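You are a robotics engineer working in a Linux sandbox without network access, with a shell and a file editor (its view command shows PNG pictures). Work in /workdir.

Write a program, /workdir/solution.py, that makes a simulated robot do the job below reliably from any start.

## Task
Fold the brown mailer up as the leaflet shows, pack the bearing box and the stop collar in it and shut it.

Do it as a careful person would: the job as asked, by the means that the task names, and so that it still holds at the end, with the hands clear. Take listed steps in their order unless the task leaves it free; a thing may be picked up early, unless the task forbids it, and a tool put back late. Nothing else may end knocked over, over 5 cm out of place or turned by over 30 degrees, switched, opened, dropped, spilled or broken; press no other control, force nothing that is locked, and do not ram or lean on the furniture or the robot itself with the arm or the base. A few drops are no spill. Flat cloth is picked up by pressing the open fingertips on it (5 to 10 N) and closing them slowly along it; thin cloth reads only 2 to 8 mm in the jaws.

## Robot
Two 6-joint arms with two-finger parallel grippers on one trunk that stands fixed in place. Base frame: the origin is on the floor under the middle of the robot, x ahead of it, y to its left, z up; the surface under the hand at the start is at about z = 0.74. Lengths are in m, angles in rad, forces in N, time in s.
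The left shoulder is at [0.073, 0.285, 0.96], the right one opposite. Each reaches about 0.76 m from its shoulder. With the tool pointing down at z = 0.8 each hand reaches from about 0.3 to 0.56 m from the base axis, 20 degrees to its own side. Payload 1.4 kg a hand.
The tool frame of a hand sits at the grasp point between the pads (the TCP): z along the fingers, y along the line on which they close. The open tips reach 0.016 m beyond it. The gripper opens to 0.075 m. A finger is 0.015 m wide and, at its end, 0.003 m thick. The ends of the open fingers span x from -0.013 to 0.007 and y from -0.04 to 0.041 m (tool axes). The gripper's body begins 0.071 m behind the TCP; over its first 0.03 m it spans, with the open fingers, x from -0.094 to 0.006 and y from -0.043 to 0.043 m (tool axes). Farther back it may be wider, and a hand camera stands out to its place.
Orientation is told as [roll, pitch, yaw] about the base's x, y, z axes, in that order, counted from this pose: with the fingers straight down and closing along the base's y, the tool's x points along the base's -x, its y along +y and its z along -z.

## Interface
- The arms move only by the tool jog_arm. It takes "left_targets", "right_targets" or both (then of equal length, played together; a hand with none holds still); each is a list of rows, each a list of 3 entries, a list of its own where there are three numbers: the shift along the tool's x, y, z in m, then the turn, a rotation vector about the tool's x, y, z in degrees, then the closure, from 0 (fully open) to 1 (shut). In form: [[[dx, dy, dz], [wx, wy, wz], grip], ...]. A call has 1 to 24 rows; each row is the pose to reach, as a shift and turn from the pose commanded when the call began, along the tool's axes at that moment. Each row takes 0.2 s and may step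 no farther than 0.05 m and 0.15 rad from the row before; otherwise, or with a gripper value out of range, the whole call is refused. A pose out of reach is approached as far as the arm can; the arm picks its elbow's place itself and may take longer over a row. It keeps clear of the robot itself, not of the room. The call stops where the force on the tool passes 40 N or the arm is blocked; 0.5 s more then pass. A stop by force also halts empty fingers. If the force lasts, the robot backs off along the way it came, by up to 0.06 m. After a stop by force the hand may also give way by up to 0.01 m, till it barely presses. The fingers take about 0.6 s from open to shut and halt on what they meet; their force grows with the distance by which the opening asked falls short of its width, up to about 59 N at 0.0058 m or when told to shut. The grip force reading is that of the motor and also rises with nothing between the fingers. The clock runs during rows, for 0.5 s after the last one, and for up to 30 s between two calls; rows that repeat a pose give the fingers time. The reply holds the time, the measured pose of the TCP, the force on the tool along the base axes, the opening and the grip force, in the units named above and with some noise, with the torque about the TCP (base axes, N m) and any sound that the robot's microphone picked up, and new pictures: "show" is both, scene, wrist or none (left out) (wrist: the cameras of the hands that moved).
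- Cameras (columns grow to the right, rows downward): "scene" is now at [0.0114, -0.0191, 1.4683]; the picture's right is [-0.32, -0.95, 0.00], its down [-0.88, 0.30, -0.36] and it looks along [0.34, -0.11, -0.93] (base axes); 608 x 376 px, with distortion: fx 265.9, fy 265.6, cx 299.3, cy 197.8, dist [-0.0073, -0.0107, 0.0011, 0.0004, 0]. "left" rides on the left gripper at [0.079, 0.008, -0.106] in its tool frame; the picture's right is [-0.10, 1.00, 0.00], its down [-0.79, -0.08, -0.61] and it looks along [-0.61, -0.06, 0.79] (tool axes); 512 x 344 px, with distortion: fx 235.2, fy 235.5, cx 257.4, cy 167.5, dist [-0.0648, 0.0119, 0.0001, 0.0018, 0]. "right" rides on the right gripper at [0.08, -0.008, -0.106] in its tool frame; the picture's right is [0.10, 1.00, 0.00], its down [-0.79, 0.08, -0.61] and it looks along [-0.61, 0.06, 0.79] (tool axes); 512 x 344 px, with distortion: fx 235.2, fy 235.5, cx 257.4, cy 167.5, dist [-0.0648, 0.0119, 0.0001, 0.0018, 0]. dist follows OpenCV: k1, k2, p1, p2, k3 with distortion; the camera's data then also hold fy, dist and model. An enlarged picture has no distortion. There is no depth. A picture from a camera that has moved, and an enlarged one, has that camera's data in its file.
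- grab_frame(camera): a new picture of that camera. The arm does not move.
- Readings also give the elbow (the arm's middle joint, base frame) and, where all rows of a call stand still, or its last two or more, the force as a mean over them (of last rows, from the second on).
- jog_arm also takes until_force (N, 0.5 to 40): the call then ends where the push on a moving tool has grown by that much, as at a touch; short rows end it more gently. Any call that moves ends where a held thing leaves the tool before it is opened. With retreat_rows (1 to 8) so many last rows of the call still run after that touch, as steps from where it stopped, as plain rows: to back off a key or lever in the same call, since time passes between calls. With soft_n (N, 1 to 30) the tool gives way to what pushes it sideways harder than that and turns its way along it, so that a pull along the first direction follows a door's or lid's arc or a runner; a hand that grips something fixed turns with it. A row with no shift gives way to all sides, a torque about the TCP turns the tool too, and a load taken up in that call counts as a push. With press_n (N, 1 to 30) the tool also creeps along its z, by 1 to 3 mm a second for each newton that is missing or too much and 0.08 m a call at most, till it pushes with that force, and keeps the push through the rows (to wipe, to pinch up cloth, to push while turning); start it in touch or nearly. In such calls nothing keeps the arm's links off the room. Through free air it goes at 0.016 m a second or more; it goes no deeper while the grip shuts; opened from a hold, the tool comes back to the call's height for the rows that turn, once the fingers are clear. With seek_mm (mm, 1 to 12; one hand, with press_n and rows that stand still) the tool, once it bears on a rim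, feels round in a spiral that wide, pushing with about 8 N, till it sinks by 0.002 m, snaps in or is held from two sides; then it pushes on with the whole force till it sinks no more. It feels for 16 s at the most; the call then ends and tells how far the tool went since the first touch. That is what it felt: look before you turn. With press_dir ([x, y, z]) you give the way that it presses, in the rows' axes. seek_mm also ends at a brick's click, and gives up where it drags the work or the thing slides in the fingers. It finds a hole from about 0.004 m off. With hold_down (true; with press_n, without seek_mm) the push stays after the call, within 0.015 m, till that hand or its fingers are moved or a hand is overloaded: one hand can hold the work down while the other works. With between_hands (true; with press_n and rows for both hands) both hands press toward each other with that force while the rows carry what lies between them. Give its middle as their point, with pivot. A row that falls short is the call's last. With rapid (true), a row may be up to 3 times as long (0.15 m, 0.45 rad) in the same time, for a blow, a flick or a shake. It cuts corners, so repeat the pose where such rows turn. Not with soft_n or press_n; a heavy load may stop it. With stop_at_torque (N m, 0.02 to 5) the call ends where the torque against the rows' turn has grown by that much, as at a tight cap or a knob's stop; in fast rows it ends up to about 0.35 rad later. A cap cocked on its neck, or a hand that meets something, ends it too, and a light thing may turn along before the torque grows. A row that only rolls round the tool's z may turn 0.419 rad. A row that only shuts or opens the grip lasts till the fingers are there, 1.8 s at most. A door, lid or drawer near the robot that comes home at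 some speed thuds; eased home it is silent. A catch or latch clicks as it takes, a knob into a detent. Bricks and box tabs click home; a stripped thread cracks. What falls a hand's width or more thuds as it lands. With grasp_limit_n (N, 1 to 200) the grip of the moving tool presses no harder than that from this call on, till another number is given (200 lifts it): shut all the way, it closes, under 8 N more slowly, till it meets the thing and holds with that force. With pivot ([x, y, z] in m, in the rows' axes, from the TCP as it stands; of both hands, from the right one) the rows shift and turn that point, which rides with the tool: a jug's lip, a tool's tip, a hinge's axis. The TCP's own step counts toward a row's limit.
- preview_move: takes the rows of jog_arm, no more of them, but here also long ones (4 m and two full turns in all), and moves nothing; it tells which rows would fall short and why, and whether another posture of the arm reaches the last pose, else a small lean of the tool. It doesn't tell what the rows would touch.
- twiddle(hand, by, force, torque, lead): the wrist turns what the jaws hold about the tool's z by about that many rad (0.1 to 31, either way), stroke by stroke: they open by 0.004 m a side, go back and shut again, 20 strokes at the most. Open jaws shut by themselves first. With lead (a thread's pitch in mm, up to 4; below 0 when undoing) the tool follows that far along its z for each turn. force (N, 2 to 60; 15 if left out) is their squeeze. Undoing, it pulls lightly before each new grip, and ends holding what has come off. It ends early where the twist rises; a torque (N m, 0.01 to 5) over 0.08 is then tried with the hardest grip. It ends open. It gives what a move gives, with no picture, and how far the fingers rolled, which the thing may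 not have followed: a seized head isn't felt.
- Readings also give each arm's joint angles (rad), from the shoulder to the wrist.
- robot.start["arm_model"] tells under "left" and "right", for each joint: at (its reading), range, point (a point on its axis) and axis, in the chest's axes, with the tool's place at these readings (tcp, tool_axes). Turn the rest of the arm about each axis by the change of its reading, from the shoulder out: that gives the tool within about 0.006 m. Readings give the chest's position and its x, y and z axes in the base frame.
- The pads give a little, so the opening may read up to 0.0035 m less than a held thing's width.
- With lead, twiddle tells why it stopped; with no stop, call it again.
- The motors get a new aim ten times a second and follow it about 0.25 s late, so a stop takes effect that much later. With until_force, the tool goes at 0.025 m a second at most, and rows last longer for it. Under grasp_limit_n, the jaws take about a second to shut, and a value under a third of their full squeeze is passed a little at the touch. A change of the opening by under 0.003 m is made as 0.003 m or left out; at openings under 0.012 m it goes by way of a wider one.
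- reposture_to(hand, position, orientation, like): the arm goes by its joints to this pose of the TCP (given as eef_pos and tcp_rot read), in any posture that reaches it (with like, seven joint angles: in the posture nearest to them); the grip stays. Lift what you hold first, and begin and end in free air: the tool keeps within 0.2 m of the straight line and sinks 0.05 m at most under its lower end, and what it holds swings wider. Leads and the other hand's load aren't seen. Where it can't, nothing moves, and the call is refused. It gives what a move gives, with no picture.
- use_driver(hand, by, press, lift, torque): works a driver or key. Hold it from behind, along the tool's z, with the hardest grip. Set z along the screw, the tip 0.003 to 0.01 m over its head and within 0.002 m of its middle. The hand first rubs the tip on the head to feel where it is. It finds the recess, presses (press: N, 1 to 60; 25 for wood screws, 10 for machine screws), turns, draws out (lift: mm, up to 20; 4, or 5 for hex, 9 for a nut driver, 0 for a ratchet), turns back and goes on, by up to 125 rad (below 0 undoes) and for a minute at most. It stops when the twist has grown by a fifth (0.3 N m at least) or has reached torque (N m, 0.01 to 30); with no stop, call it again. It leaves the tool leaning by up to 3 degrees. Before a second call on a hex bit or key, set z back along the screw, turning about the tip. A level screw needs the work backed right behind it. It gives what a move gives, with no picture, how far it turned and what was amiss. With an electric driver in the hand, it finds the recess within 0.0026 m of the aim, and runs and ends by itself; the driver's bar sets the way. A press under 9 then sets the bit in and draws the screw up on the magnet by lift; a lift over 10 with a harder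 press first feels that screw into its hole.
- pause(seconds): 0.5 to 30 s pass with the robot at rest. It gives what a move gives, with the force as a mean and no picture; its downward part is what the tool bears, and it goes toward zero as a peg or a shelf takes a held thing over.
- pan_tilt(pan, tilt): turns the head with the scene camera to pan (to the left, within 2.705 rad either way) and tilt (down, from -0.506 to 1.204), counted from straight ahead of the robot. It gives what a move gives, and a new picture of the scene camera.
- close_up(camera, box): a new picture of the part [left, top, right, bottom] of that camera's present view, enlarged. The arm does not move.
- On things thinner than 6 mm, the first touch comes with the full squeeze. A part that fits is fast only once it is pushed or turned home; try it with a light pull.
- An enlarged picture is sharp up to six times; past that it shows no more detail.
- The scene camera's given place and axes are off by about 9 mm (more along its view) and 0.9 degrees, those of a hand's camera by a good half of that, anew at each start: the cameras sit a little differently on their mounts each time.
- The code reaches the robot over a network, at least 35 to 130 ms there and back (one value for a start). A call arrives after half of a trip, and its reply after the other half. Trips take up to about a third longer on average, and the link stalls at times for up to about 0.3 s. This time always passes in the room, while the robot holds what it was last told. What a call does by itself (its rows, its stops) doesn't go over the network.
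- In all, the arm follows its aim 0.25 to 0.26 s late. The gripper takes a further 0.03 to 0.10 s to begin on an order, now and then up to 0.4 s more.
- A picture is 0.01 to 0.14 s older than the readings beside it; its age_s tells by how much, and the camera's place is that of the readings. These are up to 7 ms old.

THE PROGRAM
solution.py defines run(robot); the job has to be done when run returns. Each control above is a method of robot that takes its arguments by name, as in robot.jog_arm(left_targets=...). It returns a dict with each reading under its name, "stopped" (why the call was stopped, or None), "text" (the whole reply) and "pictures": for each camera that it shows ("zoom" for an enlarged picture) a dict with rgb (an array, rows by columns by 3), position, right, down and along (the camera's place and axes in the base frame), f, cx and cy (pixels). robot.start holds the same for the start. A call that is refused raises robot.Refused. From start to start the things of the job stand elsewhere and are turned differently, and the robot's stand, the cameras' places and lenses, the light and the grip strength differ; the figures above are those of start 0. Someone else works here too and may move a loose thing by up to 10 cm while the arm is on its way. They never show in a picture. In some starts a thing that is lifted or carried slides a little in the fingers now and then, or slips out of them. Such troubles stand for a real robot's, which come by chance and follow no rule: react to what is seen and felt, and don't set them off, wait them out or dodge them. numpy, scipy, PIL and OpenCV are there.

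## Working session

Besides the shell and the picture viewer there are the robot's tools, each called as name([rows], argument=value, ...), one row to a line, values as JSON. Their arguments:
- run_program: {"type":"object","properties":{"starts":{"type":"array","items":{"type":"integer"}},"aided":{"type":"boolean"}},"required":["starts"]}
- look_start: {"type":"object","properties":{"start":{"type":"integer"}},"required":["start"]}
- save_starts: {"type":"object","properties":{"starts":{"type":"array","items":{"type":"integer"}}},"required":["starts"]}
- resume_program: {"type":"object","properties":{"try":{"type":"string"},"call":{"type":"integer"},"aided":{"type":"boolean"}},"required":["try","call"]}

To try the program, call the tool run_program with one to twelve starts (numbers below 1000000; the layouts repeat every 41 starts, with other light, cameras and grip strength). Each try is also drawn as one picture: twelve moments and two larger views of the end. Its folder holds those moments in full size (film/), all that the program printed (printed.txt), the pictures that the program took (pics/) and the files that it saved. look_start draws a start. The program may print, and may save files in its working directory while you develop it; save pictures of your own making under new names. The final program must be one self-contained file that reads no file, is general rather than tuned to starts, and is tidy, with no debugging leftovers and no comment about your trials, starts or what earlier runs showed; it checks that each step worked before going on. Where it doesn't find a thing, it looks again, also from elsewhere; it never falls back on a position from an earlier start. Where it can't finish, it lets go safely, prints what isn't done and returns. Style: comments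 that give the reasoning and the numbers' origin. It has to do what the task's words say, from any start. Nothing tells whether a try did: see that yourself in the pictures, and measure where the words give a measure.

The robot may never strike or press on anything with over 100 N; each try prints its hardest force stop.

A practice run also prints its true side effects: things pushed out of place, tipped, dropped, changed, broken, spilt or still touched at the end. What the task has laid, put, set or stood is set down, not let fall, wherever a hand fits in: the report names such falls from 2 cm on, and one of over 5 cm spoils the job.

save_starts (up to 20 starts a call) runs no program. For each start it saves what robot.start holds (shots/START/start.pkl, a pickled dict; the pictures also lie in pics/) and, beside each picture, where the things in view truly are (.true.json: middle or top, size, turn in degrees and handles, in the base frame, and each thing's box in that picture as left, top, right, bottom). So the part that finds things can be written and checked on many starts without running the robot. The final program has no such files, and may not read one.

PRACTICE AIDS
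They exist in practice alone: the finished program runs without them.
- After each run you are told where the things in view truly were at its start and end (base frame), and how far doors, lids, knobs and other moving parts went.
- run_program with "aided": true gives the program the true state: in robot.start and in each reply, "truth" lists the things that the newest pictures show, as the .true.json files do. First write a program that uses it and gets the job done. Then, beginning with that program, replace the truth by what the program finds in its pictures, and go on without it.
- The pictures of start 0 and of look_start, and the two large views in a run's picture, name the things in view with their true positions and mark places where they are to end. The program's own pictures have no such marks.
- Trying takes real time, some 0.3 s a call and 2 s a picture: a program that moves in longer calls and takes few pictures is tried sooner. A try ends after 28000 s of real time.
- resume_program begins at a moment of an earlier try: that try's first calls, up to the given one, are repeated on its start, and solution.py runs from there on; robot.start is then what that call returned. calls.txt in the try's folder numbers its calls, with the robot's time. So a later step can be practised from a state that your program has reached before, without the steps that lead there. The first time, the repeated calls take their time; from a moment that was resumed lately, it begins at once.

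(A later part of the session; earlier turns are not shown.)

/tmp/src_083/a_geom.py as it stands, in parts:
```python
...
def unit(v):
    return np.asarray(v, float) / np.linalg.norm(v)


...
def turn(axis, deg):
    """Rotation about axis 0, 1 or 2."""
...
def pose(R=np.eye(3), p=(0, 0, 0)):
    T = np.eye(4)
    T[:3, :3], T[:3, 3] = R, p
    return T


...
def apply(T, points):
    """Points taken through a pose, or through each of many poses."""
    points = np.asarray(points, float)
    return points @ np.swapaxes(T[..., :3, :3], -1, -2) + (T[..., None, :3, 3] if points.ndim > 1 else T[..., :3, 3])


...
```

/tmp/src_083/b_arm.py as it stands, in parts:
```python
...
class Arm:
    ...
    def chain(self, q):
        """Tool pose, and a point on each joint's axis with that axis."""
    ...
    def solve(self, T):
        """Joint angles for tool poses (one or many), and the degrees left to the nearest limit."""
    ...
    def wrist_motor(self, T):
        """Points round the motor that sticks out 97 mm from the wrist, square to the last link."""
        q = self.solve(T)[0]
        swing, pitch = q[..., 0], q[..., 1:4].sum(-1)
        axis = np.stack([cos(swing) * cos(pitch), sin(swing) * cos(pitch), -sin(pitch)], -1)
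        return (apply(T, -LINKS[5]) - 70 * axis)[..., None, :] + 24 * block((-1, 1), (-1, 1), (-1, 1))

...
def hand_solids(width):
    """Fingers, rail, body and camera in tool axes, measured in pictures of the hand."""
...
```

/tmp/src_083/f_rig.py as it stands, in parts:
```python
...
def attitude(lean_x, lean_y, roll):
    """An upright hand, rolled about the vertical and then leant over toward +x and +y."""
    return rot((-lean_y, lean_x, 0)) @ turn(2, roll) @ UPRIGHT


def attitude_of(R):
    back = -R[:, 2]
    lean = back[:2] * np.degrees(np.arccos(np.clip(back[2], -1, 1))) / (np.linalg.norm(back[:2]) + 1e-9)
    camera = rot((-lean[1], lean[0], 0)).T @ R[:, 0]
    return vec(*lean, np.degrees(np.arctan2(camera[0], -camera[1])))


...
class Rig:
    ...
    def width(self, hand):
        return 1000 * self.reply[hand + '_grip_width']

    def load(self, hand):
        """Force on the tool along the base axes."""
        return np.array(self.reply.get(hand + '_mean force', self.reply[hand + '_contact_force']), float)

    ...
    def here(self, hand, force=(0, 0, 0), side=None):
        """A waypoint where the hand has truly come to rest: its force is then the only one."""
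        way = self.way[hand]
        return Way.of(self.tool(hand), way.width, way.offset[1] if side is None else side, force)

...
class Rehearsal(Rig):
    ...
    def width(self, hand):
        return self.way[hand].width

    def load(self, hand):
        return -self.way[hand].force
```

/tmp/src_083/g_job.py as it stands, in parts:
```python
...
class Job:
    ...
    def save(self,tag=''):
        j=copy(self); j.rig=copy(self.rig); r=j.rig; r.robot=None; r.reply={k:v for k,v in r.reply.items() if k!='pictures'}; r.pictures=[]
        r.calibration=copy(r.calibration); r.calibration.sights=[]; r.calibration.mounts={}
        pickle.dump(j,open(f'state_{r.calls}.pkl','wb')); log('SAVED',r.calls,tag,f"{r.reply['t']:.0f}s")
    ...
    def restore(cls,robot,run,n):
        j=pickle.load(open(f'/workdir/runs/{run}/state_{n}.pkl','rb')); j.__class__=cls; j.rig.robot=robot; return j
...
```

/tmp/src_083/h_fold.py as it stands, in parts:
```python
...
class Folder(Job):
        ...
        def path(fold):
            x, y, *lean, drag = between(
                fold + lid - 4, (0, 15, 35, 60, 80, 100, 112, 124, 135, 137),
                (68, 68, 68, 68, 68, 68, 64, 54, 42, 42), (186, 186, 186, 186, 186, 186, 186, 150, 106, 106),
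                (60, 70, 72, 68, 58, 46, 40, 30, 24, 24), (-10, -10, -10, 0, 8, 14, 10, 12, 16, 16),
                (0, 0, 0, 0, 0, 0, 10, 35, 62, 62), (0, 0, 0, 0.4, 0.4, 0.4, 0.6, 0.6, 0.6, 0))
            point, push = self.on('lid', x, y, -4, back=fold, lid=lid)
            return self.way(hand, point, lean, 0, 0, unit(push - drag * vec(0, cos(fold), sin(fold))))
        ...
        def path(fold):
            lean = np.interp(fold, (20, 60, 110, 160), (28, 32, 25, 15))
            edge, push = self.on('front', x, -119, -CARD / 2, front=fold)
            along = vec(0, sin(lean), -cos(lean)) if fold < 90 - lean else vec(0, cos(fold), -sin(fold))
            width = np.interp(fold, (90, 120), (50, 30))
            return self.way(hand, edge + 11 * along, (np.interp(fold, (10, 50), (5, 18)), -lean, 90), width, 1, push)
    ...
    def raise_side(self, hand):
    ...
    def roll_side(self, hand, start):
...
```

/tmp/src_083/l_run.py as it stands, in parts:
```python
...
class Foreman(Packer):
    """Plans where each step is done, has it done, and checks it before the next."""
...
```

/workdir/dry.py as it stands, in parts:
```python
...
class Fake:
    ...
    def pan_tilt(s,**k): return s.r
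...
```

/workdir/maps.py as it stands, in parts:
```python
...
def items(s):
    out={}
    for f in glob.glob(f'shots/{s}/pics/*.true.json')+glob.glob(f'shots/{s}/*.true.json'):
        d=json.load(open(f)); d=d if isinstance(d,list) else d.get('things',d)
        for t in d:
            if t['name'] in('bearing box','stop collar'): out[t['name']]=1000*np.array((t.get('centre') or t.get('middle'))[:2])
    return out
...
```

```bash
cd /workdir; cat src/c_mailer.py; grep SAVED runs/083_start0/log.txt | tail -4; grep SAVED runs/083_start7/log.txt | tail -6; cat > solution.py <<'E'
import sys; sys.path.insert(0,'/workdir/src')
from l_run import *
def run(robot):
    j=Foreman.restore(robot,'083_start0',282); rig=j.rig; hand='left'; H=hand
    def tr(tag):
        T=rig.truth; a=[T[f'{H} {n}']['now'] for n in ('outer wall','wall top','inner wall')]
        off=7*sin(a[0]+a[1]-90)+60*sin(180-a[1]-a[2]+90-a[0])
        log(rig.calls,tag,a,'sum %.1f'%(a[1]+a[2]),'w%.1f'%rig.width(hand),'g',rig.reply[hand+'_gripper_force'],j.tip(hand).round(1),rig.load(hand).round(1),rig.clicks)
    try:
        j.raise_side(hand); j.roll_side(hand,25); tr('pinched'); j.save('pinched')
        def across(z,w=14): return j.way(hand, (90, -16, z), attitude_of(turn(0, 22) @ attitude(0, 0, 0)), w)
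        rig.gripping.discard(hand)
        rig.go({hand: across(10)}, settle=3); tr('open 14')
        rig.go({hand: across(22)}, settle=1, step=10); tr('up')
        rig.gripping.add(hand)
        rig.go({hand: across(22)}, settle=5, grasp_limit_n=6); tr('grip 6')
        press = unit(0.6 * rig.way[hand].pose[:3, 2] - UP)
        for f in (5,10,20,30):
            rig.go({hand: rig.here(hand, f * press, 0)}, step=6, settle=2); tr(f'push {f}')
    except Exception:
        import traceback; log(traceback.format_exc()[-700:])
    finally:
        robot.pan_tilt(pan=2.5,tilt=-0.5)
E
```

```text
from b_arm import *  #DEV


# ---------------------------------------------------------------- the mailer

def arc(x, y, radius, start, end, count):
    return [(x + radius * cos(a), y + radius * sin(a)) for a in np.linspace(start, end, count)]


def mirrored(half):
    return half + [(-x, y) for x, y in half[::-1]]


# The die cut, measured in enlarged pictures of the flat blank. The mailer frame has its
# origin under the middle of the base, x to the right, y toward the lid and z up.
CARD = 3.0
WALL_Y = 56.5       # creases of the front and back wall
WALL = 63.0         # height of all walls
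EAR_X, EAR = 90.0, 51.0
SIDE_X = 93.3       # crease of an outer side wall
INNER_X, INNER = 163.0, 60.0
LID_Y, WING_X, TUCK_Y = 119.5, 82.0, 229.2


def cut_panels():
    """name: (parent, point on its crease, direction in which it lies from there, outline)"""
    panels = {
        'base': (None, (0, 0), (0, 0), mirrored([(SIDE_X, -WALL_Y), (SIDE_X, WALL_Y)])),
        'front': ('base', (0, -WALL_Y), (0, -1),
                  mirrored([(EAR_X, -WALL_Y), (EAR_X, -119)] + arc(0, -119, 11, 0, 75, 4))),
        'back': ('base', (0, WALL_Y), (0, 1), mirrored([(EAR_X, WALL_Y), (EAR_X, LID_Y)])),
        'lid': ('back', (0, LID_Y), (0, 1), mirrored([(WING_X, LID_Y), (WING_X, TUCK_Y)])),
        'tuck': ('lid', (0, TUCK_Y), (0, 1), mirrored([(76.5, TUCK_Y)] + arc(56.5, 266, 20, 0, 90, 5)))}
    ear = [(90, 59.5), (137, 59.5), (141, 63), (141, 103), (117, 116.5), (90, 117.5)]
    inner = [(163, 53.5), (223, 50.5), (223, 40), (226, 38), (226, 20), (223, 18)]
    for s, side in ((1, 'right '), (-1, 'left ')):
        for name, parent, x, outline in (
                ('back ear', 'back', EAR_X, ear),
                ('front ear', 'front', EAR_X, [(x, -y) for x, y in ear]),
                ('outer', 'base', SIDE_X, [(93.3, -57.5), (156.3, -57.5), (156.3, 57.5), (93.3, 57.5)]),
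                ('top', side + 'outer', SIDE_X + WALL, [(156.3, -57.5), (163, -57.5), (163, 57.5), (156.3, 57.5)]),
                ('inner', side + 'top', INNER_X, inner + [(x, -y) for x, y in inner[::-1]]),
                ('wing', 'lid', WING_X, [(82, 123), (90, 123), (106, 130), (122, 144), (131, 157), (134.5, 168),
                                         (134.5, 205), (82, 222.5)])):
            panels[side + name] = (parent, (s * x, 0), (s, 0), [(s * x, y) for x, y in outline])
    return panels


PANELS = cut_panels()


def panel_poses(angles):
    """For each panel, the pose that takes its flat outline to the mailer frame.

    The creases lie in the middle of the card, which is z = 0 of the flat outline."""
    poses = {}
    for name, (parent, crease, way, _) in PANELS.items():
        if parent is None:
            poses[name] = pose(p=CARD / 2 * UP)
            continue
        fold, crease = angles.get(name, 0), vec(*crease, 0)
        R = turn(1, -fold * way[0]) if way[0] else turn(0, fold * way[1])
        poses[name] = poses[parent] @ pose(R, crease - R @ crease)
    return poses


def edge_samples(outline, step=7):
    """Points along an outline, with the outward normal at each."""
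    corners = np.array(outline, float)
    following = np.roll(corners, -1, 0)
    hand = np.sign(np.sum(corners[:, 0] * following[:, 1] - corners[:, 1] * following[:, 0]))
    points, normals = [], []
    for a, b in zip(corners, following):
        count = int(round(np.linalg.norm(b - a) / step))
        along = unit(b - a)
        points += [(*(a + (b - a) * (i + 0.5) / count), 0) for i in range(count)]
        normals += [(hand * along[1], -hand * along[0], 0)] * count
    return np.array(points), np.array(normals)


def dense_outline(outline, step=25):
    """The outline in short pieces, which stay straight enough under a lens's distortion."""
    corners = [vec(x, y, 0) for x, y in outline]
    return np.vstack([np.linspace(a, b, int(np.linalg.norm(b - a) / step) + 1, endpoint=False)
                      for a, b in zip(corners, corners[1:] + corners[:1])])


EDGES = {name: edge_samples(panel[3]) for name, panel in PANELS.items()}
RINGS = {name: dense_outline(panel[3]) for name, panel in PANELS.items()}
FACES = {name: np.vstack([ring + share * (ring.mean(0) - ring) for share in (0, 0.35, 0.7)]) for name, ring in RINGS.items()}
SAVED 268 before stand_walls 506s
SAVED 282 before side_wall 531s
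SAVED 323 before side_wall 605s
SAVED 357 before side_wall 669s
SAVED 282 before stand_walls 529s
SAVED 296 before side_wall 554s
SAVED 337 before press_home 626s
SAVED 343 before side_wall 639s
SAVED 385 before press_home 711s
SAVED 399 before pack 742s
```

resume_program(try="083_start0", call=282, aided=true)

```text
start 0: the program ran to its end; ended at 600 s after 38 calls; force stops 0; side effects: spares mailer is still touched; spares mailer left side is still touched; spares mailer left inner is still touched; picture: runs/084_start0/film.png
truly, at the start (base frame, m): brown mailer middle [0.36, -0.095, 0.741], turned -21.0 degrees; bearing box middle [0.224, 0.201, 0.749], turned -160.0 degrees; brown mailer inside top [0.361, -0.091, 0.743], turned -21.0 degrees; stop collar middle [0.279, -0.403, 0.748], turned -154.0 degrees; brown mailer left back ear middle [0.283, 0.027, 0.741], turned to 0.0 degrees (shut 90.0, open 0.0); brown mailer front wall middle [0.329, -0.177, 0.741], turned to 0.0 degrees (shut 90.0, open 0.0); brown mailer left outer wall middle [0.243, -0.051, 0.741], turned to -0.0 degrees (shut 90.0, open 0.0); brown mailer left wall top middle [0.21, -0.039, 0.741], turned to -0.0 degrees (shut 90.0, open 0.0); brown mailer left lid wing middle [0.323, 0.106, 0.741], turned to 0.0 degrees (shut 90.0, open 0.0); brown mailer left inner wall middle [0.178, -0.027, 0.741], turned to 0.0 degrees (shut 90.0, open 0.0); brown mailer back wall middle [0.391, -0.012, 0.741], turned to -0.0 degrees (shut 90.0, open 0.0); brown mailer right front ear middle [0.437, -0.217, 0.741], turned to -0.0 degrees (shut 90.0, open 0.0); brown mailer left front ear middle [0.222, -0.136, 0.741], turned to -0.0 degrees (shut 90.0, open 0.0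); brown mailer lid middle [0.421, 0.068, 0.741], turned to -0.0 degrees (shut 90.0, open 0.0); brown mailer right outer wall middle [0.477, -0.139, 0.741], turned to -0.0 degrees (shut 90.0, open 0.0); brown mailer right wall top middle [0.509, -0.151, 0.741], turned to 0.0 degrees (shut 90.0, open 0.0)
truly, at the end (base frame, m): brown mailer middle [0.471, -0.028, 0.741], turned -91.0 degrees; bearing box middle [0.303, 0.318, 0.749], turned -150.0 degrees; brown mailer inside top [0.475, -0.028, 0.743], turned -91.0 degrees; brown mailer left front ear middle [0.438, 0.063, 0.774], turned to 89.5 degrees (shut 90.0, open 0.0); brown mailer left outer wall middle [0.473, 0.065, 0.773], turned to 89.7 degrees (shut 90.0, open 0.0); brown mailer left inner wall middle [0.473, 0.059, 0.775], turned to 100.8 degrees (shut 90.0, open 0.0); brown mailer left wall top middle [0.473, 0.062, 0.805], turned to 79.6 degrees (shut 90.0, open 0.0); brown mailer right back ear middle [0.502, -0.121, 0.772], turned to 82.7 degrees (shut 90.0, open 0.0); brown mailer left back ear middle [0.504, 0.062, 0.772], turned to 89.5 degrees (shut 90.0, open 0.0); brown mailer right front ear middle [0.435, -0.119, 0.774], turned to 85.6 degrees (shut 90.0, open 0.0); brown mailer back wall middle [0.528, -0.029, 0.773], turned to 90.3 degrees (shut 90.0, open 0.0); brown mailer front wall middle [0.412, -0.027, 0.773], turned to 83.9 degrees (shut 90.0, open 0.0); brown mailer right outer wall middle [0.47, -0.153, 0.742], turned to 0.2 degrees (shut 90.0, open 0.0); brown mailer right wall top middle [0.469, -0.188, 0.742], turned to -0.4 degrees (shut 90.0, open 0.0); brown mailer lid middle [0.552, -0.029, 0.854], turned to -26.1 degrees (shut 90.0, open 0.0); brown mailer right lid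 wing middle [0.544, -0.133, 0.857], turned to 17.4 degrees (shut 90.0, open 0.0)
truly, parts that move: brown mailer left back ear turns from 90 (shut) to 0 (open) degrees: 0 at the start, -78.8 to 165.8 on the way, 89.5 at the end; brown mailer front wall turns from 90 (shut) to 0 (open) degrees: 0 at the start, 0 to 161.2 on the way, 83.9 at the end; brown mailer left outer wall turns from 90 (shut) to 0 (open) degrees: -0 at the start, -1.2 to 90.4 on the way, 89.7 at the end; brown mailer left wall top turns from 90 (shut) to 0 (open) degrees: -0 at the start, -2.1 to 89.2 on the way, 79.6 at the end; brown mailer left lid wing turns from 90 (shut) to 0 (open) degrees: 0 at the start, 0 to 0 on the way, 0 at the end; brown mailer left inner wall turns from 90 (shut) to 0 (open) degrees: 0 at the start, 0 to 111.1 on the way, 100.8 at the end; brown mailer back wall turns from 90 (shut) to 0 (open) degrees: -0 at the start, -0.1 to 162.6 on the way, 90.3 at the end; brown mailer right front ear turns from 90 (shut) to 0 (open) degrees: -0 at the start, -71.4 to 163.2 on the way, 85.6 at the end
```

```bash
cd /workdir; ./lg 084_start0 ' low ' 14
```

```text
311 582s low l [-72.3 -15.9 8.8] e[-4 0 -0] F[0.7 -0.5 2.2] w31.0 | BW=90 FW=84 LBE=90 LFE=89 LIW=75 lid=-26 RBE=83 RFE=86 M[471, -28, 741] -91.0
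312 584s shut 30 l [-89 -16.9 8.6] e[-4 -1 -1] F[-1.3 -0.3 -0] w8.4 | BW=90 FW=84 LBE=90 LFE=90 LIW=111 LWT=69 lid=-26 RBE=83 RFE=86 M[471, -28, 741] -91.0
312 pinched [90.2, 69.3, 110.7] sum 180.0 w8.4 g 39.8 [89 -16.9 8.6] [-0.3 1.4 -0] 0
SAVED 312 pinched 584s
313 open 14 [89.8, 69.5, 107.8] sum 177.3 w14.6 g 0.0 [93 -16.3 9] [0.1 0.1 0.1] 0
314 up [89.8, 69.5, 107.7] sum 177.2 w14.6 g 0.0 [93.4 -17.9 17.2] [-0.1 0.1 -0.9] 0
315 grip 6 [90.2, 68.9, 111.1] sum 180.0 w9.0 g 9.6 [93.9 -17.4 17.4] [0.1 0.5 -0.2] 0
316 push 5 [90.2, 69.0, 111.0] sum 180.0 w9.0 g 9.4 [94.4 -16.5 18] [-1 0.6 4.4] 0
317 push 10 [90.1, 69.5, 110.5] sum 180.0 w9.0 g 10.2 [94.8 -15.8 18.1] [-1.1 0.6 8.8] 0
318 push 20 [89.8, 79.2, 101.1] sum 180.3 w9.3 g 5.2 [93.2 -16.4 5.8] [-0.7 -0.8 13] 0
319 push 30 [89.7, 79.5, 100.8] sum 180.3 w9.3 g 5.2 [94.9 -19.2 1] [-3.4 0.2 28.2] 0
```

```bash
cd /workdir; for s in 0 1 4 5 6 7 14; do echo "== $s"; grep -E "ear held|stood|DONE \('stand" runs/083_start$s/log.txt | head -10| tr -s ' ' | sed 's/\[ /[/g; s/ \]/]/g; s/\. / /g; s/\.\]/]/g' | sed -E 's/ (lid|RLW|LLW|R[BF]E|[LR][IO]W|[LR]WT|TF)=-?[0-9]+//g; s/ M\[.*//; s/^[0-9]+ [0-9]+s //' | cut -c1-130; done
```

```text
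== 0
ear held l [-89.9 37.4 50.5] e[2 -0 0] F[0 -0.1 0] w2.5 | BW=77 FW=76 LBE=88 LFE=91
stood l [-89.7 28 43.3] e[2 6 3] F[0.6 2.6 4.2] w2.5 | BW=92 FW=76 LBE=87 LFE=91
ear held l [-93.3 -26.8 45] e[-1 -0 1] F[0 -0 0.2] w2.5 | BW=92 FW=76 LBE=85 LFE=85
stood l [-93.5 -25.3 41.8] e[-1 -3 1] F[-1.4 -2.1 3.5] w2.5 | BW=92 FW=82 LBE=85 LFE=86
DONE ('stand_walls', 'left') {'front': 103, 'back': 89} | LBE=85 LFE=86
ear held r [90.2 31.3 48.3] e[-3 3 3] F[-0 0.1 0.4] w2.5 | BW=91 FW=84 LBE=88 LFE=87
stood r [88.7 31 47.7] e[-5 9 7] F[0.1 1 6.2] w2.5 | BW=92 FW=84 LBE=88 LFE=87
ear held r [91.1 -28.6 47.5] e[-2 -1 2] F[0.2 -0.5 0.4] w2.5 | BW=92 FW=84 LBE=88 LFE=87
stood r [92.3 -24.2 44.1] e[-0 -2 3] F[0.1 -1.7 3.9] w2.5 | BW=91 FW=91 LBE=87 LFE=88
ear held r [89.9 30.1 48.7] e[-4 2 4] F[0.1 -0.3 0.4] w2.5 | BW=90 FW=91 LBE=86 LFE=89
== 1
ear held l [-90.7 31.9 46.5] e[1 2 0] F[0.1 0.3 0.2] w2.6 | BW=84 FW=80 LBE=87 LFE=85
stood l [-87.8 26.6 42.1] e[4 4 1] F[-0 1.5 4.9] w2.6 | BW=92 FW=80 LBE=87 LFE=85
ear held l [-91.7 -30.6 49.3] e[1 2 2] F[0.3 0.2 0.2] w2.6 | BW=92 FW=80 LBE=84 LFE=85
stood l [-93.2 -24.3 41.7] e[-1 -2 1] F[-0.2 -2.4 3.3] w2.6 | BW=92 FW=92 LBE=84 LFE=84
DONE ('stand_walls', 'left') {'front': 91, 'back': 94} | LBE=84 LFE=84
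== 4
ear held l [-90.1 34.1 50.3] e[1 -0 2] F[-0.5 -0.7 0.1] w2.3 | BW=80 FW=84 LBE=87 LFE=82
stood l [-88.6 25.9 42.6] e[3 4 2] F[0.5 1.6 3.7] w2.3 | BW=92 FW=84 LBE=88 LFE=82
ear held l [-91.5 -26.7 45.2] e[1 -0 1] F[0.1 0 0.1] w2.7 | BW=92 FW=84 LBE=86 LFE=86
stood l [-93 -24.4 41.3] e[-0 -2 1] F[-1.2 -1.8 3.2] w2.7 | BW=92 FW=89 LBE=86 LFE=85
DONE ('stand_walls', 'left') {'front': 97, 'back': 92} | LBE=86 LFE=82
== 5
ear held l [-88.9 32.7 49.2] e[1 -1 1] F[-0.1 -0.3 0.1] w2.3 | BW=79 FW=82 LBE=88 LFE=84
stood l [-85.7 25.7 44.8] e[4 4 4] F[0.7 0.9 6.4] w2.3 | BW=92 FW=82 LBE=87 LFE=84
ear held l [-91.5 -27 45.8] e[1 -0 2] F[-0.1 -0.3 0.1] w2.6 | BW=92 FW=82 LBE=87 LFE=85
stood l [-92.2 -23.6 42.6] e[0 -1 2] F[-0.2 -1.3 3.4] w2.6 | BW=92 FW=87 LBE=87 LFE=85
DONE ('stand_walls', 'left') {'front': 93, 'back': 92} | LBE=87 LFE=84
== 6
ear held l [-91.3 36.6 50.7] e[0 2 2] F[-0.4 -0.6 0] w2.4 | BW=79 FW=80 LBE=87 LFE=89
stood l [-89 28.4 44] e[3 6 3] F[0.3 1.6 5.3] w2.4 | BW=92 FW=80 LBE=88 LFE=89
ear held l [-89.8 -26.5 47.8] e[3 0 4] F[-0.5 -0.7 0.3] w2.5 | BW=92 FW=80 LBE=85 LFE=85
stood l [-90 -22.9 45.7] e[3 -1 5] F[-0.9 -2.1 4.8] w2.5 | BW=92 FW=85 LBE=85 LFE=85
NOT DONE ('stand_walls', 'left') {'front': 83, 'back': 92} | LBE=85 LFE=85
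ear held l [-90.9 25.9 44.6] e[1 -1 1] F[-0.2 -0.3 0.2] w2.4 | BW=90 FW=85 LBE=87 LFE=85
stood l [-88.2 27.9 45.6] e[4 6 5] F[0.6 0.5 6.8] w2.4 | BW=92 FW=85 LBE=87 LFE=85
ear held l [-92.3 -32.4 47.1] e[0 -0 -0] F[0.2 0.2 -0] w2.5 | BW=92 FW=85 LBE=85 LFE=84
stood l [-95.2 -30.4 45.1] e[-3 -8 4] F[-2.2 -3.2 5.3] w2.7 | BW=92 FW=92 LBE=85 LFE=83
DONE ('stand_walls', 'left') {'front': 96, 'back': 92} | LBE=85 LFE=83
== 7
ear held l [-89.3 34.9 48.9] e[1 0 0] F[0.4 0.2 0] w2.4 | BW=78 FW=80 LBE=88 LFE=86
stood l [-88 26.5 43.7] e[2 4 3] F[0.9 1.5 5.2] w2.4 | BW=92 FW=80 LBE=85 LFE=86
ear held l [-92.9 -31.2 47.7] e[-0 -0 1] F[0.1 -0 0] w2.4 | BW=92 FW=81 LBE=85 LFE=85
stood l [-93.8 -25.1 41.3] e[-1 -3 1] F[-1.5 -2 3.9] w2.4 | BW=92 FW=92 LBE=85 LFE=85
NOT DONE ('stand_walls', 'left') {'front': 81, 'back': 91} | LBE=85 LFE=85
ear held l [-90 26.5 43.7] e[0 -0 -0] F[-0.4 -0.6 0.2] w2.4 | BW=92 FW=92 LBE=89 LFE=85
stood l [-87.2 29.1 45.7] e[3 7 5] F[0.8 2.4 4] w2.4 | BW=92 FW=92 LBE=89 LFE=85
ear held l [-92.1 -32.3 48.6] e[1 1 0] F[0.1 0.1 0.4] w2.4 | BW=92 FW=92 LBE=88 LFE=86
stood l [-91.7 -30 50.4] e[1 -8 10] F[-0.8 -4 6.6] w2.4 | BW=92 FW=92 LBE=88 LFE=86
DONE ('stand_walls', 'left') {'front': 88, 'back': 92} | LBE=88 LFE=86
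== 14
ear held l [-90.3 34.8 48.7] e[1 -1 -0] F[-0.4 -1 -0] w2.3 | BW=77 FW=80 LBE=88 LFE=83
stood l [-88 26.5 42.4] e[3 4 2] F[0.7 0.8 6] w2.3 | BW=92 FW=80 LBE=87 LFE=83
ear held l [-91.2 -27.6 46.4] e[1 1 1] F[0.2 0.2 0.4] w2.6 | BW=92 FW=80 LBE=85 LFE=85
stood l [-93.4 -23 42.2] e[-1 -1 2] F[-1 -2 3.4] w2.6 | BW=92 FW=89 LBE=85 LFE=85
NOT DONE ('stand_walls', 'left') {'front': 85, 'back': 93} | LBE=85 LFE=83
ear held l [-89.7 27.6 45.9] e[2 1 2] F[0.3 0.4 0.2] w2.3 | BW=90 FW=89 LBE=88 LFE=83
stood l [-86.3 27.8 46.6] e[5 6 6] F[1.1 1.1 6.2] w2.3 | BW=92 FW=89 LBE=88 LFE=83
ear held l [-92.5 -30.4 48.5] e[0 0 2] F[-0.2 -0.6 0.2] w2.3 | BW=92 FW=89 LBE=85 LFE=84
stood l [-92.7 -31.2 48.1] e[-0 -9 7] F[-1.3 -3.8 5.6] w2.3 | BW=92 FW=92 LBE=85 LFE=84
DONE ('stand_walls', 'left') {'front': 87, 'back': 93} | LBE=85 LFE=84
```

```bash
cd /workdir; grep -E "make room|^room|grasp|REACH|out of reach|over |NEAR" runs/083_start7/log.txt | tail -42 | head -22 | tr -s ' ' | sed 's/\[ /[/g; s/ \]/]/g; s/\. / /g; s/\.\]/]/g' | sed -E 's/ [A-Za-z]+=-?[0-9]+//g' | cut -c1-200; echo; grep -E "make room|^room|grasp|REACH|out of reach|over |NEAR|STOP|carried|set " runs/083_start5/log.txt | tail -24 | tr -s ' ' | sed 's/\[ /[/g; s/ \]/]/g; s/\. / /g; s/\.\]/]/g' | sed -E 's/ [A-Za-z]+=-?[0-9]+//g' | cut -c1-200; echo;  grep -B3 -A3 "MISSED ear_in" runs/083_start3/log.txt | cut -c1-200; cat src/i_shut.py
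```

```text
grasp bearing box left [299.2 319.49 29.35] -60.65443983187845 20 33 [0.301, 0.321, 0.749]
NEAR 404 {'body left': -1}
 > 404 left hand out of reach, approached as far as the arm can: row 8 (row 8: the arm would meet the robot's body; short by 0.012 m and 0.175 rad)
MISSED stow a pose was out of reach
NEAR 405 {'body left': -13}
room ('fold_wing', 'left') 29
grasp bearing box left [295.35 265.23 76.35] -103.64601494508014 20 31 [0.291, 0.268, 0.749]
NEAR 418 {'body left': -11}
 > 418 left hand out of reach, approached as far as the arm can: row 13 (row 13: the arm would meet the robot's body; short by 0.001 m and 0.105 rad)
MISSED stow a pose was out of reach
NEAR 419 {'body left': -13}
room ('fold_wing', 'left') 29
grasp bearing box left [284.31 254.4 72.14] -107.85715898521744 20 31 [0.28, 0.257, 0.749]
NEAR 432 {'body left': -21}
 > 432 left hand out of reach, approached as far as the arm can: row 12 (row 12: the arm would meet the robot's body; short by 0.001 m and 0.07 rad)
MISSED stow a pose was out of reach
NEAR 433 {'body left': -16}
room ('fold_wing', 'left') 29
grasp bearing box left [275.35 251.75 66.28] 66.27794791997576 20 21 [0.271, 0.254, 0.749]
NEAR 446 {'body left': -27}
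 > 446 left hand out of reach, approached as far as the arm can: row 6 (row 6: the arm would meet the robot's body; short by 0.0 m and 0.052 rad)
MISSED stow a pose was out of reach

 > 403 left hand out of reach, approached as far as the arm can: row 12 (row 12: the arm would meet the robot's body; short by 0.004 m and 0.07 rad)
MISSED stow a pose was out of reach
NEAR 404 {'body left': -12}
room ('fold_wing', 'left') 30
grasp bearing box left [287.62 284.61 104.62] -75.37719311095191 20 32 [0.289, 0.287, 0.749]
NEAR 417 {'body left': -14}
STOP 417 stopped in row 6 (left hand): the held thing left the tool; the commanded pose is now the measured one
NEAR 418 {'body left': 3}
room ('fold_wing', 'left') 30
grasp bearing box left [284.45 280.26 29.47] -60.53145637919124 20 21 [0.286, 0.283, 0.749]
room ('fold_wing', 'left') 30
grasp bearing box left [365.78 286.51 22.59] 22.592801346661076 20 35 [0.368, 0.289, 0.749]
445 844s over l [-27.5 -13.3 98.5] e[-2 -3 -1] F[-1.1 -0.4 -1.4] w53.8 | M[382, 31, 741] -88.0
446 846s carried l [-24.8 0.8 22.4] e[0 -2 1] F[0.1 -1 0.7] w53.8 | M[382, 31, 741] -88.0
447 847s set l [-24.7 2.1 9.8] e[0 -1 5] F[-0.7 -0.5 2.7] w53.8 | M[382, 31, 741] -88.0
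room ('fold_wing', 'left') 30
grasp stop collar right [359.18 -498.01 -32.03] 0 0 40 [0.357, -0.497, 0.748]
457 866s over r [43 -1.4 92.9] e[1 -1 -4] F[1.5 -1.5 -2.3] w42.2 | M[382, 31, 741] -88.0
458 868s carried r [41.4 0.1 18.6] e[-1 0 -0] F[0.3 0.3 -1] w42.2 | M[382, 31, 741] -88.0
459 869s set r [40.2 0.3 6.1] e[-2 0 3] F[0.2 0.1 1.9] w42.2 | M[382, 31, 741] -88.0
room ('fold_wing', 'left') 30
make room -5 [350 -15 -88] 31
room ('fold_wing', 'right') 29
room ('shut', 'right') 34

250 468s hold l [-175.3   -8.6    4.5] e[ 1. -1. -2.] F[-7.5  1.2 30. ] w71.7 | BW=81 FW=93 LBE=85 LFE=-35 lid=-29 RFE=-35 M[430, 47, 742] -94.0
NEAR 251 {'body right': 4}
  > 251 right hand out of reach, approached as far as the arm can: row 10 (row 10: the arm would meet the robot's body; short by 0.008 m and 0.0 rad)
MISSED ear_in a pose was out of reach
NEAR 252 {'body right': -11}
  > 252 right hand out of reach, approached as far as the arm can: row 4 (row 4: the arm would meet the robot's body; short by 0.025 m and 0.0 rad)
locate ('right front ear', 'front', 'back') [431.4  45.2 -94.2 -36.4  92.7  82.9] moved [ 0.  -0.2  0.1] 258 0.93 iou 0.884 | LBE=85 LFE=-35 RBE=84 RFE=-35 RLW=19 M[430, 47, 742] -94.0
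from h_fold import *  #DEV


def facing(back, jaw):
    """Lean and roll of a hand whose wrist lies toward back and whose finger 1 lies toward jaw."""
    z = -unit(back)
    y = unit(jaw - (jaw @ z) * z)
    return attitude_of(np.column_stack([np.cross(y, z), y, z]))


class Shutter(Folder):
    def on_wall(self, hand):
        way = self.way(hand, (91, -22, WALL + CARD), (30, -8, 0))
        self.touch(hand, way, 50)
        self.rig.go({hand: self.rig.here(hand, 26 * unit(0.4 * way.pose[:3, 2] - UP))}, step=14, settle=1)
        self.st('on wall', hand)

    def at_tuck(self, hand, lid, fold, slant, width=20, back=0, shift=0):
        T = panel_poses({**self.angles, 'lid': lid, 'tuck': fold})['tuck']
        wrist = vec(sin(slant), cos(slant), 0)
        lean = facing(T[:3, :3] @ wrist, T[:3, 2])
        return self.way(hand, apply(T, (35, TUCK_Y + 21, shift) + back * wrist), lean, width)

    def take_tuck(self, hand, tilt, slant, squeeze):
        rig, lid = self.rig, self.angles['lid'] - 4
        fold = max(tilt - lid, self.angles.get('tuck', 0))
        shift = -0.3 * (fold - self.angles.get('tuck', 0))
        rig.go({hand: [self.at_tuck(hand, lid, fold + 20, slant, OPENING, 110, shift - 16),
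                       self.at_tuck(hand, lid, fold, slant, OPENING, 70, shift)]})
        rig.go({hand: [self.at_tuck(hand, lid, fold, slant, OPENING, 0, shift), self.at_tuck(hand, lid, fold, slant, 45, 0, -2)]}, step=15)
        rig.gripping.add(hand)
        rig.go({hand: rig.way[hand]}, settle=4, grasp_limit_n=squeeze)
        self.st('gripped', hand)
        self.angles['lid'] = lid
        return lid

    def leave_tuck(self, hand):
        rig = self.rig
        rig.go({hand: rig.here(hand)}, step=10)
        rig.gripping.discard(hand)
        here = rig.here(hand).but(width=60)
        rig.go({hand: here}, settle=3, grasp_limit_n=200)
        rig.go({hand: here.but(here.point - 75 * here.pose[:3, 2])}, step=25)

    def fold_wing(self, hand):
        self.take_tuck(OTHER[hand], 2, 58, 45)
        self.crease_wing(hand)
        self.leave_tuck(OTHER[hand])

    def bend_tuck(self, hand):
        self.on_wall(OTHER[hand])
        lid = self.take_tuck(hand, 19, 35, 30)
        self.rig.go({hand: self.at_tuck(hand, min(lid, -25), 106, 35)}, step=15, settle=1)
        self.st('bent', hand)
        self.rig.go({hand: self.at_tuck(hand, lid, 58, 35)}, step=15)
        self.leave_tuck(hand)
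        self.angles['tuck'] = 56

    def crease_wing(self, hand, gap=14):
        rig, R = self.rig, turn(0, max(self.angles['back'] + self.angles['lid'] + 2, 71))
        lean = facing(R @ (cos(28), sin(28), 0), -R[:, 2])

        def path(fold, out=38, off=3):
            point, push = self.on('right wing', WING_X + out, LID_Y + 66, -off, right_wing=fold)
            return self.way(hand, point, lean, np.interp(fold, (15, 70, 110, 140), (0, 62, 62, 44)), -1, push)
        rig.go({hand: [path(0, 90, -20).but(force=0), path(0, 80, 12).but(force=0)]})
        rig.go({hand: path(0, 38, 12).but(force=0)}, step=20)
        self.st('behind', hand)
        self.bend(hand, path, 0, 138, 0.8, 7, stride=18)
        rig.go({hand: path(162).but(force=2 * path(162).force, width=36)}, step=8, settle=1)
        self.st('deep', hand)
        middle = Way.of(rig.way[hand].pose, 36)
        rig.go({hand: middle.but(width=gap)}, settle=3)
        self.st('pinched', hand)
        rig.go({hand: middle.but(width=70)}, settle=3)
        rig.go({hand: [path(110).but(force=0), path(80, 38, 12).but(force=0), path(80, 38, 50).but(force=0)]}, step=15)
        self.angles[hand + ' wing'] = 90

    def lower_lid(self, hand):
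        rig, start = self.rig, self.angles['lid']

        def path(lid, off=4, x=64):
            point, push = self.on('lid', x, LID_Y + 85, -off, lid=lid)
            return self.way(hand, point, (np.interp(lid, (10, 70), (52, 30)), -7, 0), 0, 0, push)
        rig.go({hand: [path(start, -30, 150).but(force=0), path(start, 26, 110).but(force=0), path(start, 26).but(force=0)]}, step=30)
        reached = self.bend(hand, path, start, 78, 0.8, 6, stride=18)
        self.ease(hand, path, reached, 25)
        self.let_go(hand, (60, 0, 50))
        self.angles['lid'] = 40
        return reached

    def tuck_in(self, hand):
        rig, start = self.rig, self.angles['lid']

        def finger(lid, fold, off=2.5):
            point, push = self.on('tuck', -12, TUCK_Y + 38, -off, lid=lid, tuck=fold)
            return self.way(hand, point, (26, -24, 90), 56, 1, push)

        def path(fold):
            return finger(np.interp(fold, (56, 112), (start, 53)), fold)
        rig.go({hand: [finger(start, 56, 70).but(force=0), finger(start, 56, 14).but(force=0)]}, step=30)
        self.bend(hand, path, 56, 110, 0.5, 7, stride=15)
        force = rig.way[hand].force
        for lid in (55, 60, 65, 70, 71, 71):
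            way = finger(lid, 114)
            force = force + 0.14 * (way.point - rig.point(hand))
            rig.go({hand: way.but(force=force)}, step=5, settle=1)
            self.st(f'enter {lid} {force.round(1)}', hand)
        rig.go({hand: rig.here(hand, force - 3 * UP, -way.offset[1])}, step=5, settle=1)
        self.st('rear', hand)

        def presser(lid, force):
            point, push = self.on('lid', -12, LID_Y + 58, -2.5, lid=lid)
            return self.way(hand, point, (18, 0, 90), OPENING, -1, force * push)
        for lid, force in ((78, 6), (91, 9), (91, 16)):
            rig.go({hand: presser(lid, force)}, step=7, settle=1)
            self.st(f'lid {lid} clicks {rig.clicks}', hand)
        self.let_go(hand)
        self.angles.update(lid=90, tuck=90)

    def shut(self, hand):
        self.bend_tuck(hand)
        self.rest(hand)
        self.locate('lid', 'tuck')
        self.lower_lid(hand)
        self.rest(hand)
        self.locate('lid', 'tuck')
        self.tuck_in(hand)
        self.let_go(OTHER[hand], (40, 0, 60))
```

```bash
cd /workdir; cat src/e_bench.py
```

```text
from e_calib import *  #DEV


# ---------------------------------------------------------------- the bench and the goods

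def opened(mask, size):
    return cv2.morphologyEx(mask.astype(np.uint8), cv2.MORPH_OPEN, np.ones((size, size), np.uint8))


def largest_hull(mask, whole=False):
    """The convex hull of the largest patch of a mask, or of the whole of it, as a mask."""
    hull = np.zeros(mask.shape, np.uint8)
    patches, _ = cv2.findContours(mask, cv2.RETR_EXTERNAL, cv2.CHAIN_APPROX_SIMPLE)
    if patches:
        cv2.fillConvexPoly(hull, cv2.convexHull(np.vstack(patches) if whole else max(patches, key=cv2.contourArea)), 1)
    return hull


class Bench:
    """Where the bench top ends and where the leaflet stands on it.

    The top is the large dark patch round the blank. Floor and wall are over twice as bright,
    and the leaflet, which stands within the top's outline, is four times as bright."""

    def __init__(self, picture, place):
        self.grid = Grid((0, -900), (1100, 900), 4)
        rgb, seen = picture.from_above(self.grid, 0)
        blank = self.grid.distance(self.grid.fill(footprint(place, {})))
        light = rgb.sum(-1) / np.median(rgb.sum(-1)[seen & (blank > 20) & (blank < 80)])
        slope = np.hypot(*np.gradient(np.log(cv2.GaussianBlur(light, (0, 0), 1) + 0.05)))
        even = seen & (light < 1.7) & (slope < 0.045)       # floor in shadow is dark too, but beyond a step
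        top = largest_hull(opened(even | (blank < 20), 13))         # legs and rails are under 52 mm thick
        top = largest_hull(top & (even | (blank < 0)), True)
        self.inside = -self.grid.distance(top)
        leaflet = largest_hull(opened(seen & (light > 2.8) & (blank > 8) & (self.inside > 8), 3))
        self.behind_leaflet = leaflet > 0
        self.find_foot(self.grid.points[self.behind_leaflet.ravel()])

    def find_foot(self, cells):
        """The leaflet's foot is the long side of its patch that lies nearest to the robot."""
        self.foot = None
        if len(cells) > 100:
            corners = cv2.approxPolyDP(cv2.convexHull(cells.astype(np.float32)), 14, True)[:, 0].astype(float)
            sides = [(a, b) for a, b in zip(corners, np.roll(corners, -1, 0)) if np.linalg.norm(a - b) > 250]
            self.foot = min(sides, key=lambda side: np.linalg.norm(side[0] + side[1]), default=None)

    def margin(self, points):
        """How far points lie inside the bench top's outline."""
        return self.grid.lookup(self.inside, points)

    def leaflet_gap(self, points):
        """How far points stay from the leaflet, a board that leans back by 30 degrees from its foot."""
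        if self.foot is None:
            return np.full(points.shape[:-1], 99.0)
        a, b = self.foot
        along = unit(b - a)
        front = vec(along[1], -along[0]) * np.sign(along[0] * a[1] - along[1] * a[0])
        offset = points[..., :2] - (a + b) / 2
        return np.maximum(offset @ front * cos(30) + (points[..., 2] - TABLE) * sin(30),
                          abs(offset @ along) - np.linalg.norm(b - a) / 2)


class Item:
    """One of the two goods: its shape, its tint in a picture and where it was last seen."""

    def __init__(self, name, rim, height, tint, squeeze, berth):
        self.name, self.tint, self.squeeze, self.berth = name, tint, squeeze, berth
        self.corners = np.array([(x, y, z) for x, y in rim for z in (0, height)], float)
        self.height, self.width = height, 2 * self.corners[:, 0].max()
        self.round = len(rim) > 4
        self.place = self.inside = None

    def rolls(self):
        """Rolls of the hand at which the jaws are square to the item's sides."""
        return np.arange(0, 360, 15) if self.round else np.arange(0, 360, 90) + self.place[2] + 90

    def tinted(self, rgb):
        """Half the item's own warmth keeps clear of both card and bench."""
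        return warmth(rgb) / self.tint > 0.55

    def spot(self, picture, bench, around=None, reach=130):
        """Rough place of the patch that has the item's tint and about its size, or None."""
        grid = Grid((100, -700), (800, 700), 3) if around is None else Grid(around[:2] - reach, around[:2] + reach, 2)
        rgb, seen = picture.from_above(grid, 0.7 * self.height)
        likely = ~bench.grid.lookup(bench.behind_leaflet, grid.points) & (bench.margin(grid.points) > -70)
        mask = opened(self.tinted(rgb) & seen & likely.reshape(grid.shape), 2)
        _, _, boxes, middles = cv2.connectedComponentsWithStats(cv2.dilate(mask, np.ones((3, 3), np.uint8)))
        fitting = [(box[4], k) for k, box in enumerate(boxes) if k and
                   box[4] * grid.step ** 2 > 300 and max(box[2:4]) * grid.step < 2 * self.width]
        return grid.point(middles[max(fitting)[1]][::-1]) if fitting else None

    def fit(self, picture, spot, floor=0):
        """Exact place of the item near spot, or None if the patch there has not its outline.

        The patch's extent in 36 directions is compared with that of the item's shape; directions
        in which the robot or the picture's edge cuts it off are left out."""
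        def shape(place):
            return picture.project(apply(on_table(place), self.corners + floor * UP))

        near = np.zeros(picture.size, np.uint8)
        region = picture.project(block((-60, 60), (-60, 60), (0, self.height)) + (*spot[:2], TABLE))
        cv2.fillConvexPoly(near, cv2.convexHull(region.astype(np.int32)), 1)
        rgb = cv2.GaussianBlur(picture.rgb, (0, 0), 1)
        own = self.tinted(rgb) & (near > 0) & (picture.hidden == 0)
        if own.sum() < 40:
            return None
        if not self.round:      # its shadow is bluish too, but faintly; half of its top is a white label
            blue = rgb[..., 2] - rgb[..., 0]
            own &= blue > 0.25 * np.percentile(blue[own], 90)
            white = (rgb.min(-1) > 0.7 * np.percentile(rgb[own][:, 2], 75)) & (warmth(rgb) < 0.07)
            own |= white & (near > 0) & (picture.hidden == 0)
        own = cv2.morphologyEx(opened(own, 2), cv2.MORPH_CLOSE, np.ones((5, 5), np.uint8))
        pixels = np.argwhere(largest_hull(own))[:, ::-1].astype(float)
        if len(pixels) < 40:
            return None
        ways = np.array([(cos(a), sin(a)) for a in range(0, 360, 10)])
        extent, ends = (pixels @ ways.T).max(0), pixels[(pixels @ ways.T).argmax(0)]
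        free = np.all([picture.lookup(picture.hidden, ends + 3 * way, 1) == 0 for way in ways[::4]], 0)
        if free.sum() < 14:
            return None
        scale = np.ptp(shape((*spot[:2], 0)) @ ways.T, axis=0).min() / self.width      # pixels to the mm

        def misfit(place):
            return ((shape(place) @ ways.T).max(0) - extent)[free] / scale

        best = min((least_squares(misfit, (*spot[:2], yaw), loss='soft_l1', max_nfev=25)
                    for yaw in ((0,) if self.round else (0, 30, 60))), key=lambda result: result.cost)
        miss = np.percentile(abs(best.fun), 80)
        log('  item', self.name, best.x.round(1), 'miss', round(miss, 1), free.sum())  #DEV
        return best.x if miss < 2 + 1.5 / scale else None


def goods():
    """Sizes as measured in pictures. The carton is gripped gently, the heavy brass ring firmly."""
    return [Item('bearing box', [(27, 27), (-27, 27), (-27, -27), (27, -27)], 18, -0.33, 14, (25, 0, 20)),
            Item('stop collar', arc(0, 0, 22, 0, 345, 24), 17, 0.45, 25, (42, 90, 0))]
```

```bash
cd /workdir; grep SAVED runs/083_start9/log.txt; grep -h "other arm" runs/08[0-3]*/log.txt runs/07*/log.txt | cut -c1-170 | sort | uniq -c | head; grep -l "other arm" runs/0[678]*/log.txt; cat > /tmp/a1.py <<'E'
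import sys; sys.path.insert(0,'/workdir/src')
from l_run import *
from scipy.spatial import cKDTree
j=Foreman.restore(None,'083_start9',119); rig=j.rig
def parts(hand,way):
    arm=rig.arms[hand]; q=arm.solve(way.pose)[0]; T,P,_=arm.chain(q)
    d={'upper':np.linspace(P[1],P[2],12),'fore':np.linspace(P[2],P[3],12),'link':np.linspace(P[3],P[4],5),'motor':arm.wrist_motor(way.pose).mean(0)[None]}
    for k,s in enumerate(hand_solids(way.width)):
        s=apply(way.pose,s); d['fing' if k<8 else ('rail','body','stalk','cam')[k-8]]=np.vstack([d.get('fing',s[:0]) if k<8 else s[:0],((s[:,None]+s[None])/2).reshape(-1,3)])
    return d
for place in ((459,-44,-107),(462,-27,-106),(468,-86,-90),(457,-74,-99),(450,0,-90)):
    j.place=vec(*place)
    R=parts('right',j.way('right',(55,-135,70),(5,-28,90),50,1))
    out=[]
    for z in (120,70,12):
        L=parts('left',j.way('left',(55,-2,3+z),(28,0,90),55))
        ds=sorted((round(cKDTree(a).query(b)[0].min()),n,m) for n,a in L.items() for m,b in R.items())
        out.append(ds[:3])
    print(place,*out,sep='\n   ')
E
python /tmp/a1.py
```

```text
SAVED 50 before lift_back 93s
SAVED 87 before lift_front 172s
SAVED 120 before lift_front 240s
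SAVED 148 before lift_front 297s
      1   > 106 right hand out of reach, approached as far as the arm can: row 10 (row 10: the arm would meet the other arm; short by 0.005 m and 0.017 rad)
      1   > 107 left hand out of reach, approached as far as the arm can: row 4 (row 4: the arm would meet the other arm; short by 0.021 m and 0.0 rad)
      1   > 132 left hand out of reach, approached as far as the arm can: row 8 (row 8: the arm would meet the other arm; short by 0.009 m and 0.017 rad)
      1   > 133 right hand out of reach, approached as far as the arm can: row 4 (row 4: the arm would meet the other arm; short by 0.023 m and 0.0 rad)
      1   > 160 left hand out of reach, approached as far as the arm can: row 8 (row 8: the arm would meet the other arm; short by 0.004 m and 0.017 rad)
      1   > 161 right hand out of reach, approached as far as the arm can: row 4 (row 4: the arm would meet the other arm; short by 0.023 m and 0.0 rad)
runs/074_start1/log.txt
runs/083_start9/log.txtTraceback (most recent call last):
  File "/tmp/a1.py", line 4, in <module>
    j=Foreman.restore(None,'083_start9',119); rig=j.rig
  File "/workdir/src/g_job.py", line 228, in restore
    j=pickle.load(open(f'/workdir/runs/{run}/state_{n}.pkl','rb')); j.__class__=cls; j.rig.robot=robot; return j
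                  ~~~~^^^^^^^^^^^^^^^^^^^^^^^^^^^^^^^^^^^^^^^^^^^
FileNotFoundError: [Errno 2] No such file or directory: '/workdir/runs/083_start9/state_119.pkl'
```

```bash
cd /workdir; sed -i 's/,119)/,120)/' /tmp/a1.py; python /tmp/a1.py; grep -B6 "other arm" runs/074_start1/log.txt | head -8 | cut -c1-170
```

```text
(459, -44, -107)
   [(58, 'fing', 'fing'), (63, 'fing', 'rail'), (70, 'rail', 'fing')]
   [(49, 'fing', 'fing'), (56, 'rail', 'fing'), (57, 'fing', 'rail')]
   [(53, 'fing', 'fing'), (59, 'rail', 'fing'), (70, 'rail', 'rail')]
(462, -27, -106)
   [(58, 'fing', 'fing'), (63, 'fing', 'rail'), (70, 'rail', 'fing')]
   [(49, 'fing', 'fing'), (56, 'rail', 'fing'), (57, 'fing', 'rail')]
   [(53, 'fing', 'fing'), (59, 'rail', 'fing'), (70, 'rail', 'rail')]
(468, -86, -90)
   [(58, 'fing', 'fing'), (63, 'fing', 'rail'), (70, 'rail', 'fing')]
   [(49, 'fing', 'fing'), (56, 'rail', 'fing'), (57, 'fing', 'rail')]
   [(53, 'fing', 'fing'), (59, 'rail', 'fing'), (70, 'rail', 'rail')]
(457, -74, -99)
   [(58, 'fing', 'fing'), (63, 'fing', 'rail'), (70, 'rail', 'fing')]
   [(49, 'fing', 'fing'), (56, 'rail', 'fing'), (57, 'fing', 'rail')]
   [(53, 'fing', 'fing'), (59, 'rail', 'fing'), (70, 'rail', 'rail')]
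(450, 0, -90)
   [(58, 'fing', 'fing'), (63, 'fing', 'rail'), (70, 'rail', 'fing')]
   [(49, 'fing', 'fing'), (56, 'rail', 'fing'), (57, 'fing', 'rail')]
   [(53, 'fing', 'fing'), (59, 'rail', 'fing'), (70, 'rail', 'rail')]
96 touch cop -43 F [-0.9 -0.1 -7.6] tips [-55.4 -44.4   6.2] [ -54.7 -119.2    2.2] w74.9 g 0.0 | BW=41 LLW=21 M[481, 92, 742] -74.0
97 down cop -19 F [ -6.4   4.9 -20.7] tips [-51.9 -44.1   3.9] [ -51.4 -118.6    0.7] w74.6 g 0.0 | BW=41 LLW=21 M[481, 92, 741] -74.0
98 down cop 7 F [ -7.2   2.1 -24.2] tips [-51.7 -45.6   3. ] [ -51.3 -120.2    0.4] w74.6 g 0.0 | BW=41 LLW=21 M[481, 92, 741] -74.0
99 closed cop 31 F [ -6.3  -0.3 -24. ] tips [-53.2 -48.    2. ] [ -52.7 -121.6    0.2] w73.6 g 10.1 | BW=41 LLW=21 M[481, 92, 741] -74.0
100 tilted cop 42 F [ -3.7 -11.8 -17.1] tips [-56.4 -51.4   4.9] [ -55.3 -108.1   39. ] w66.2 g 5.8 | BW=41 FW=35 LLW=21 M[481, 92, 741] -74.0
REACH 104 right 1.0 [ 33.  72.  26.  73. -27. -71.]
  > 106 right hand out of reach, approached as far as the arm can: row 10 (row 10: the arm would meet the other arm; short by 0.005 m and 0.017 rad)
MISSED lift_front a pose was out of reach
```

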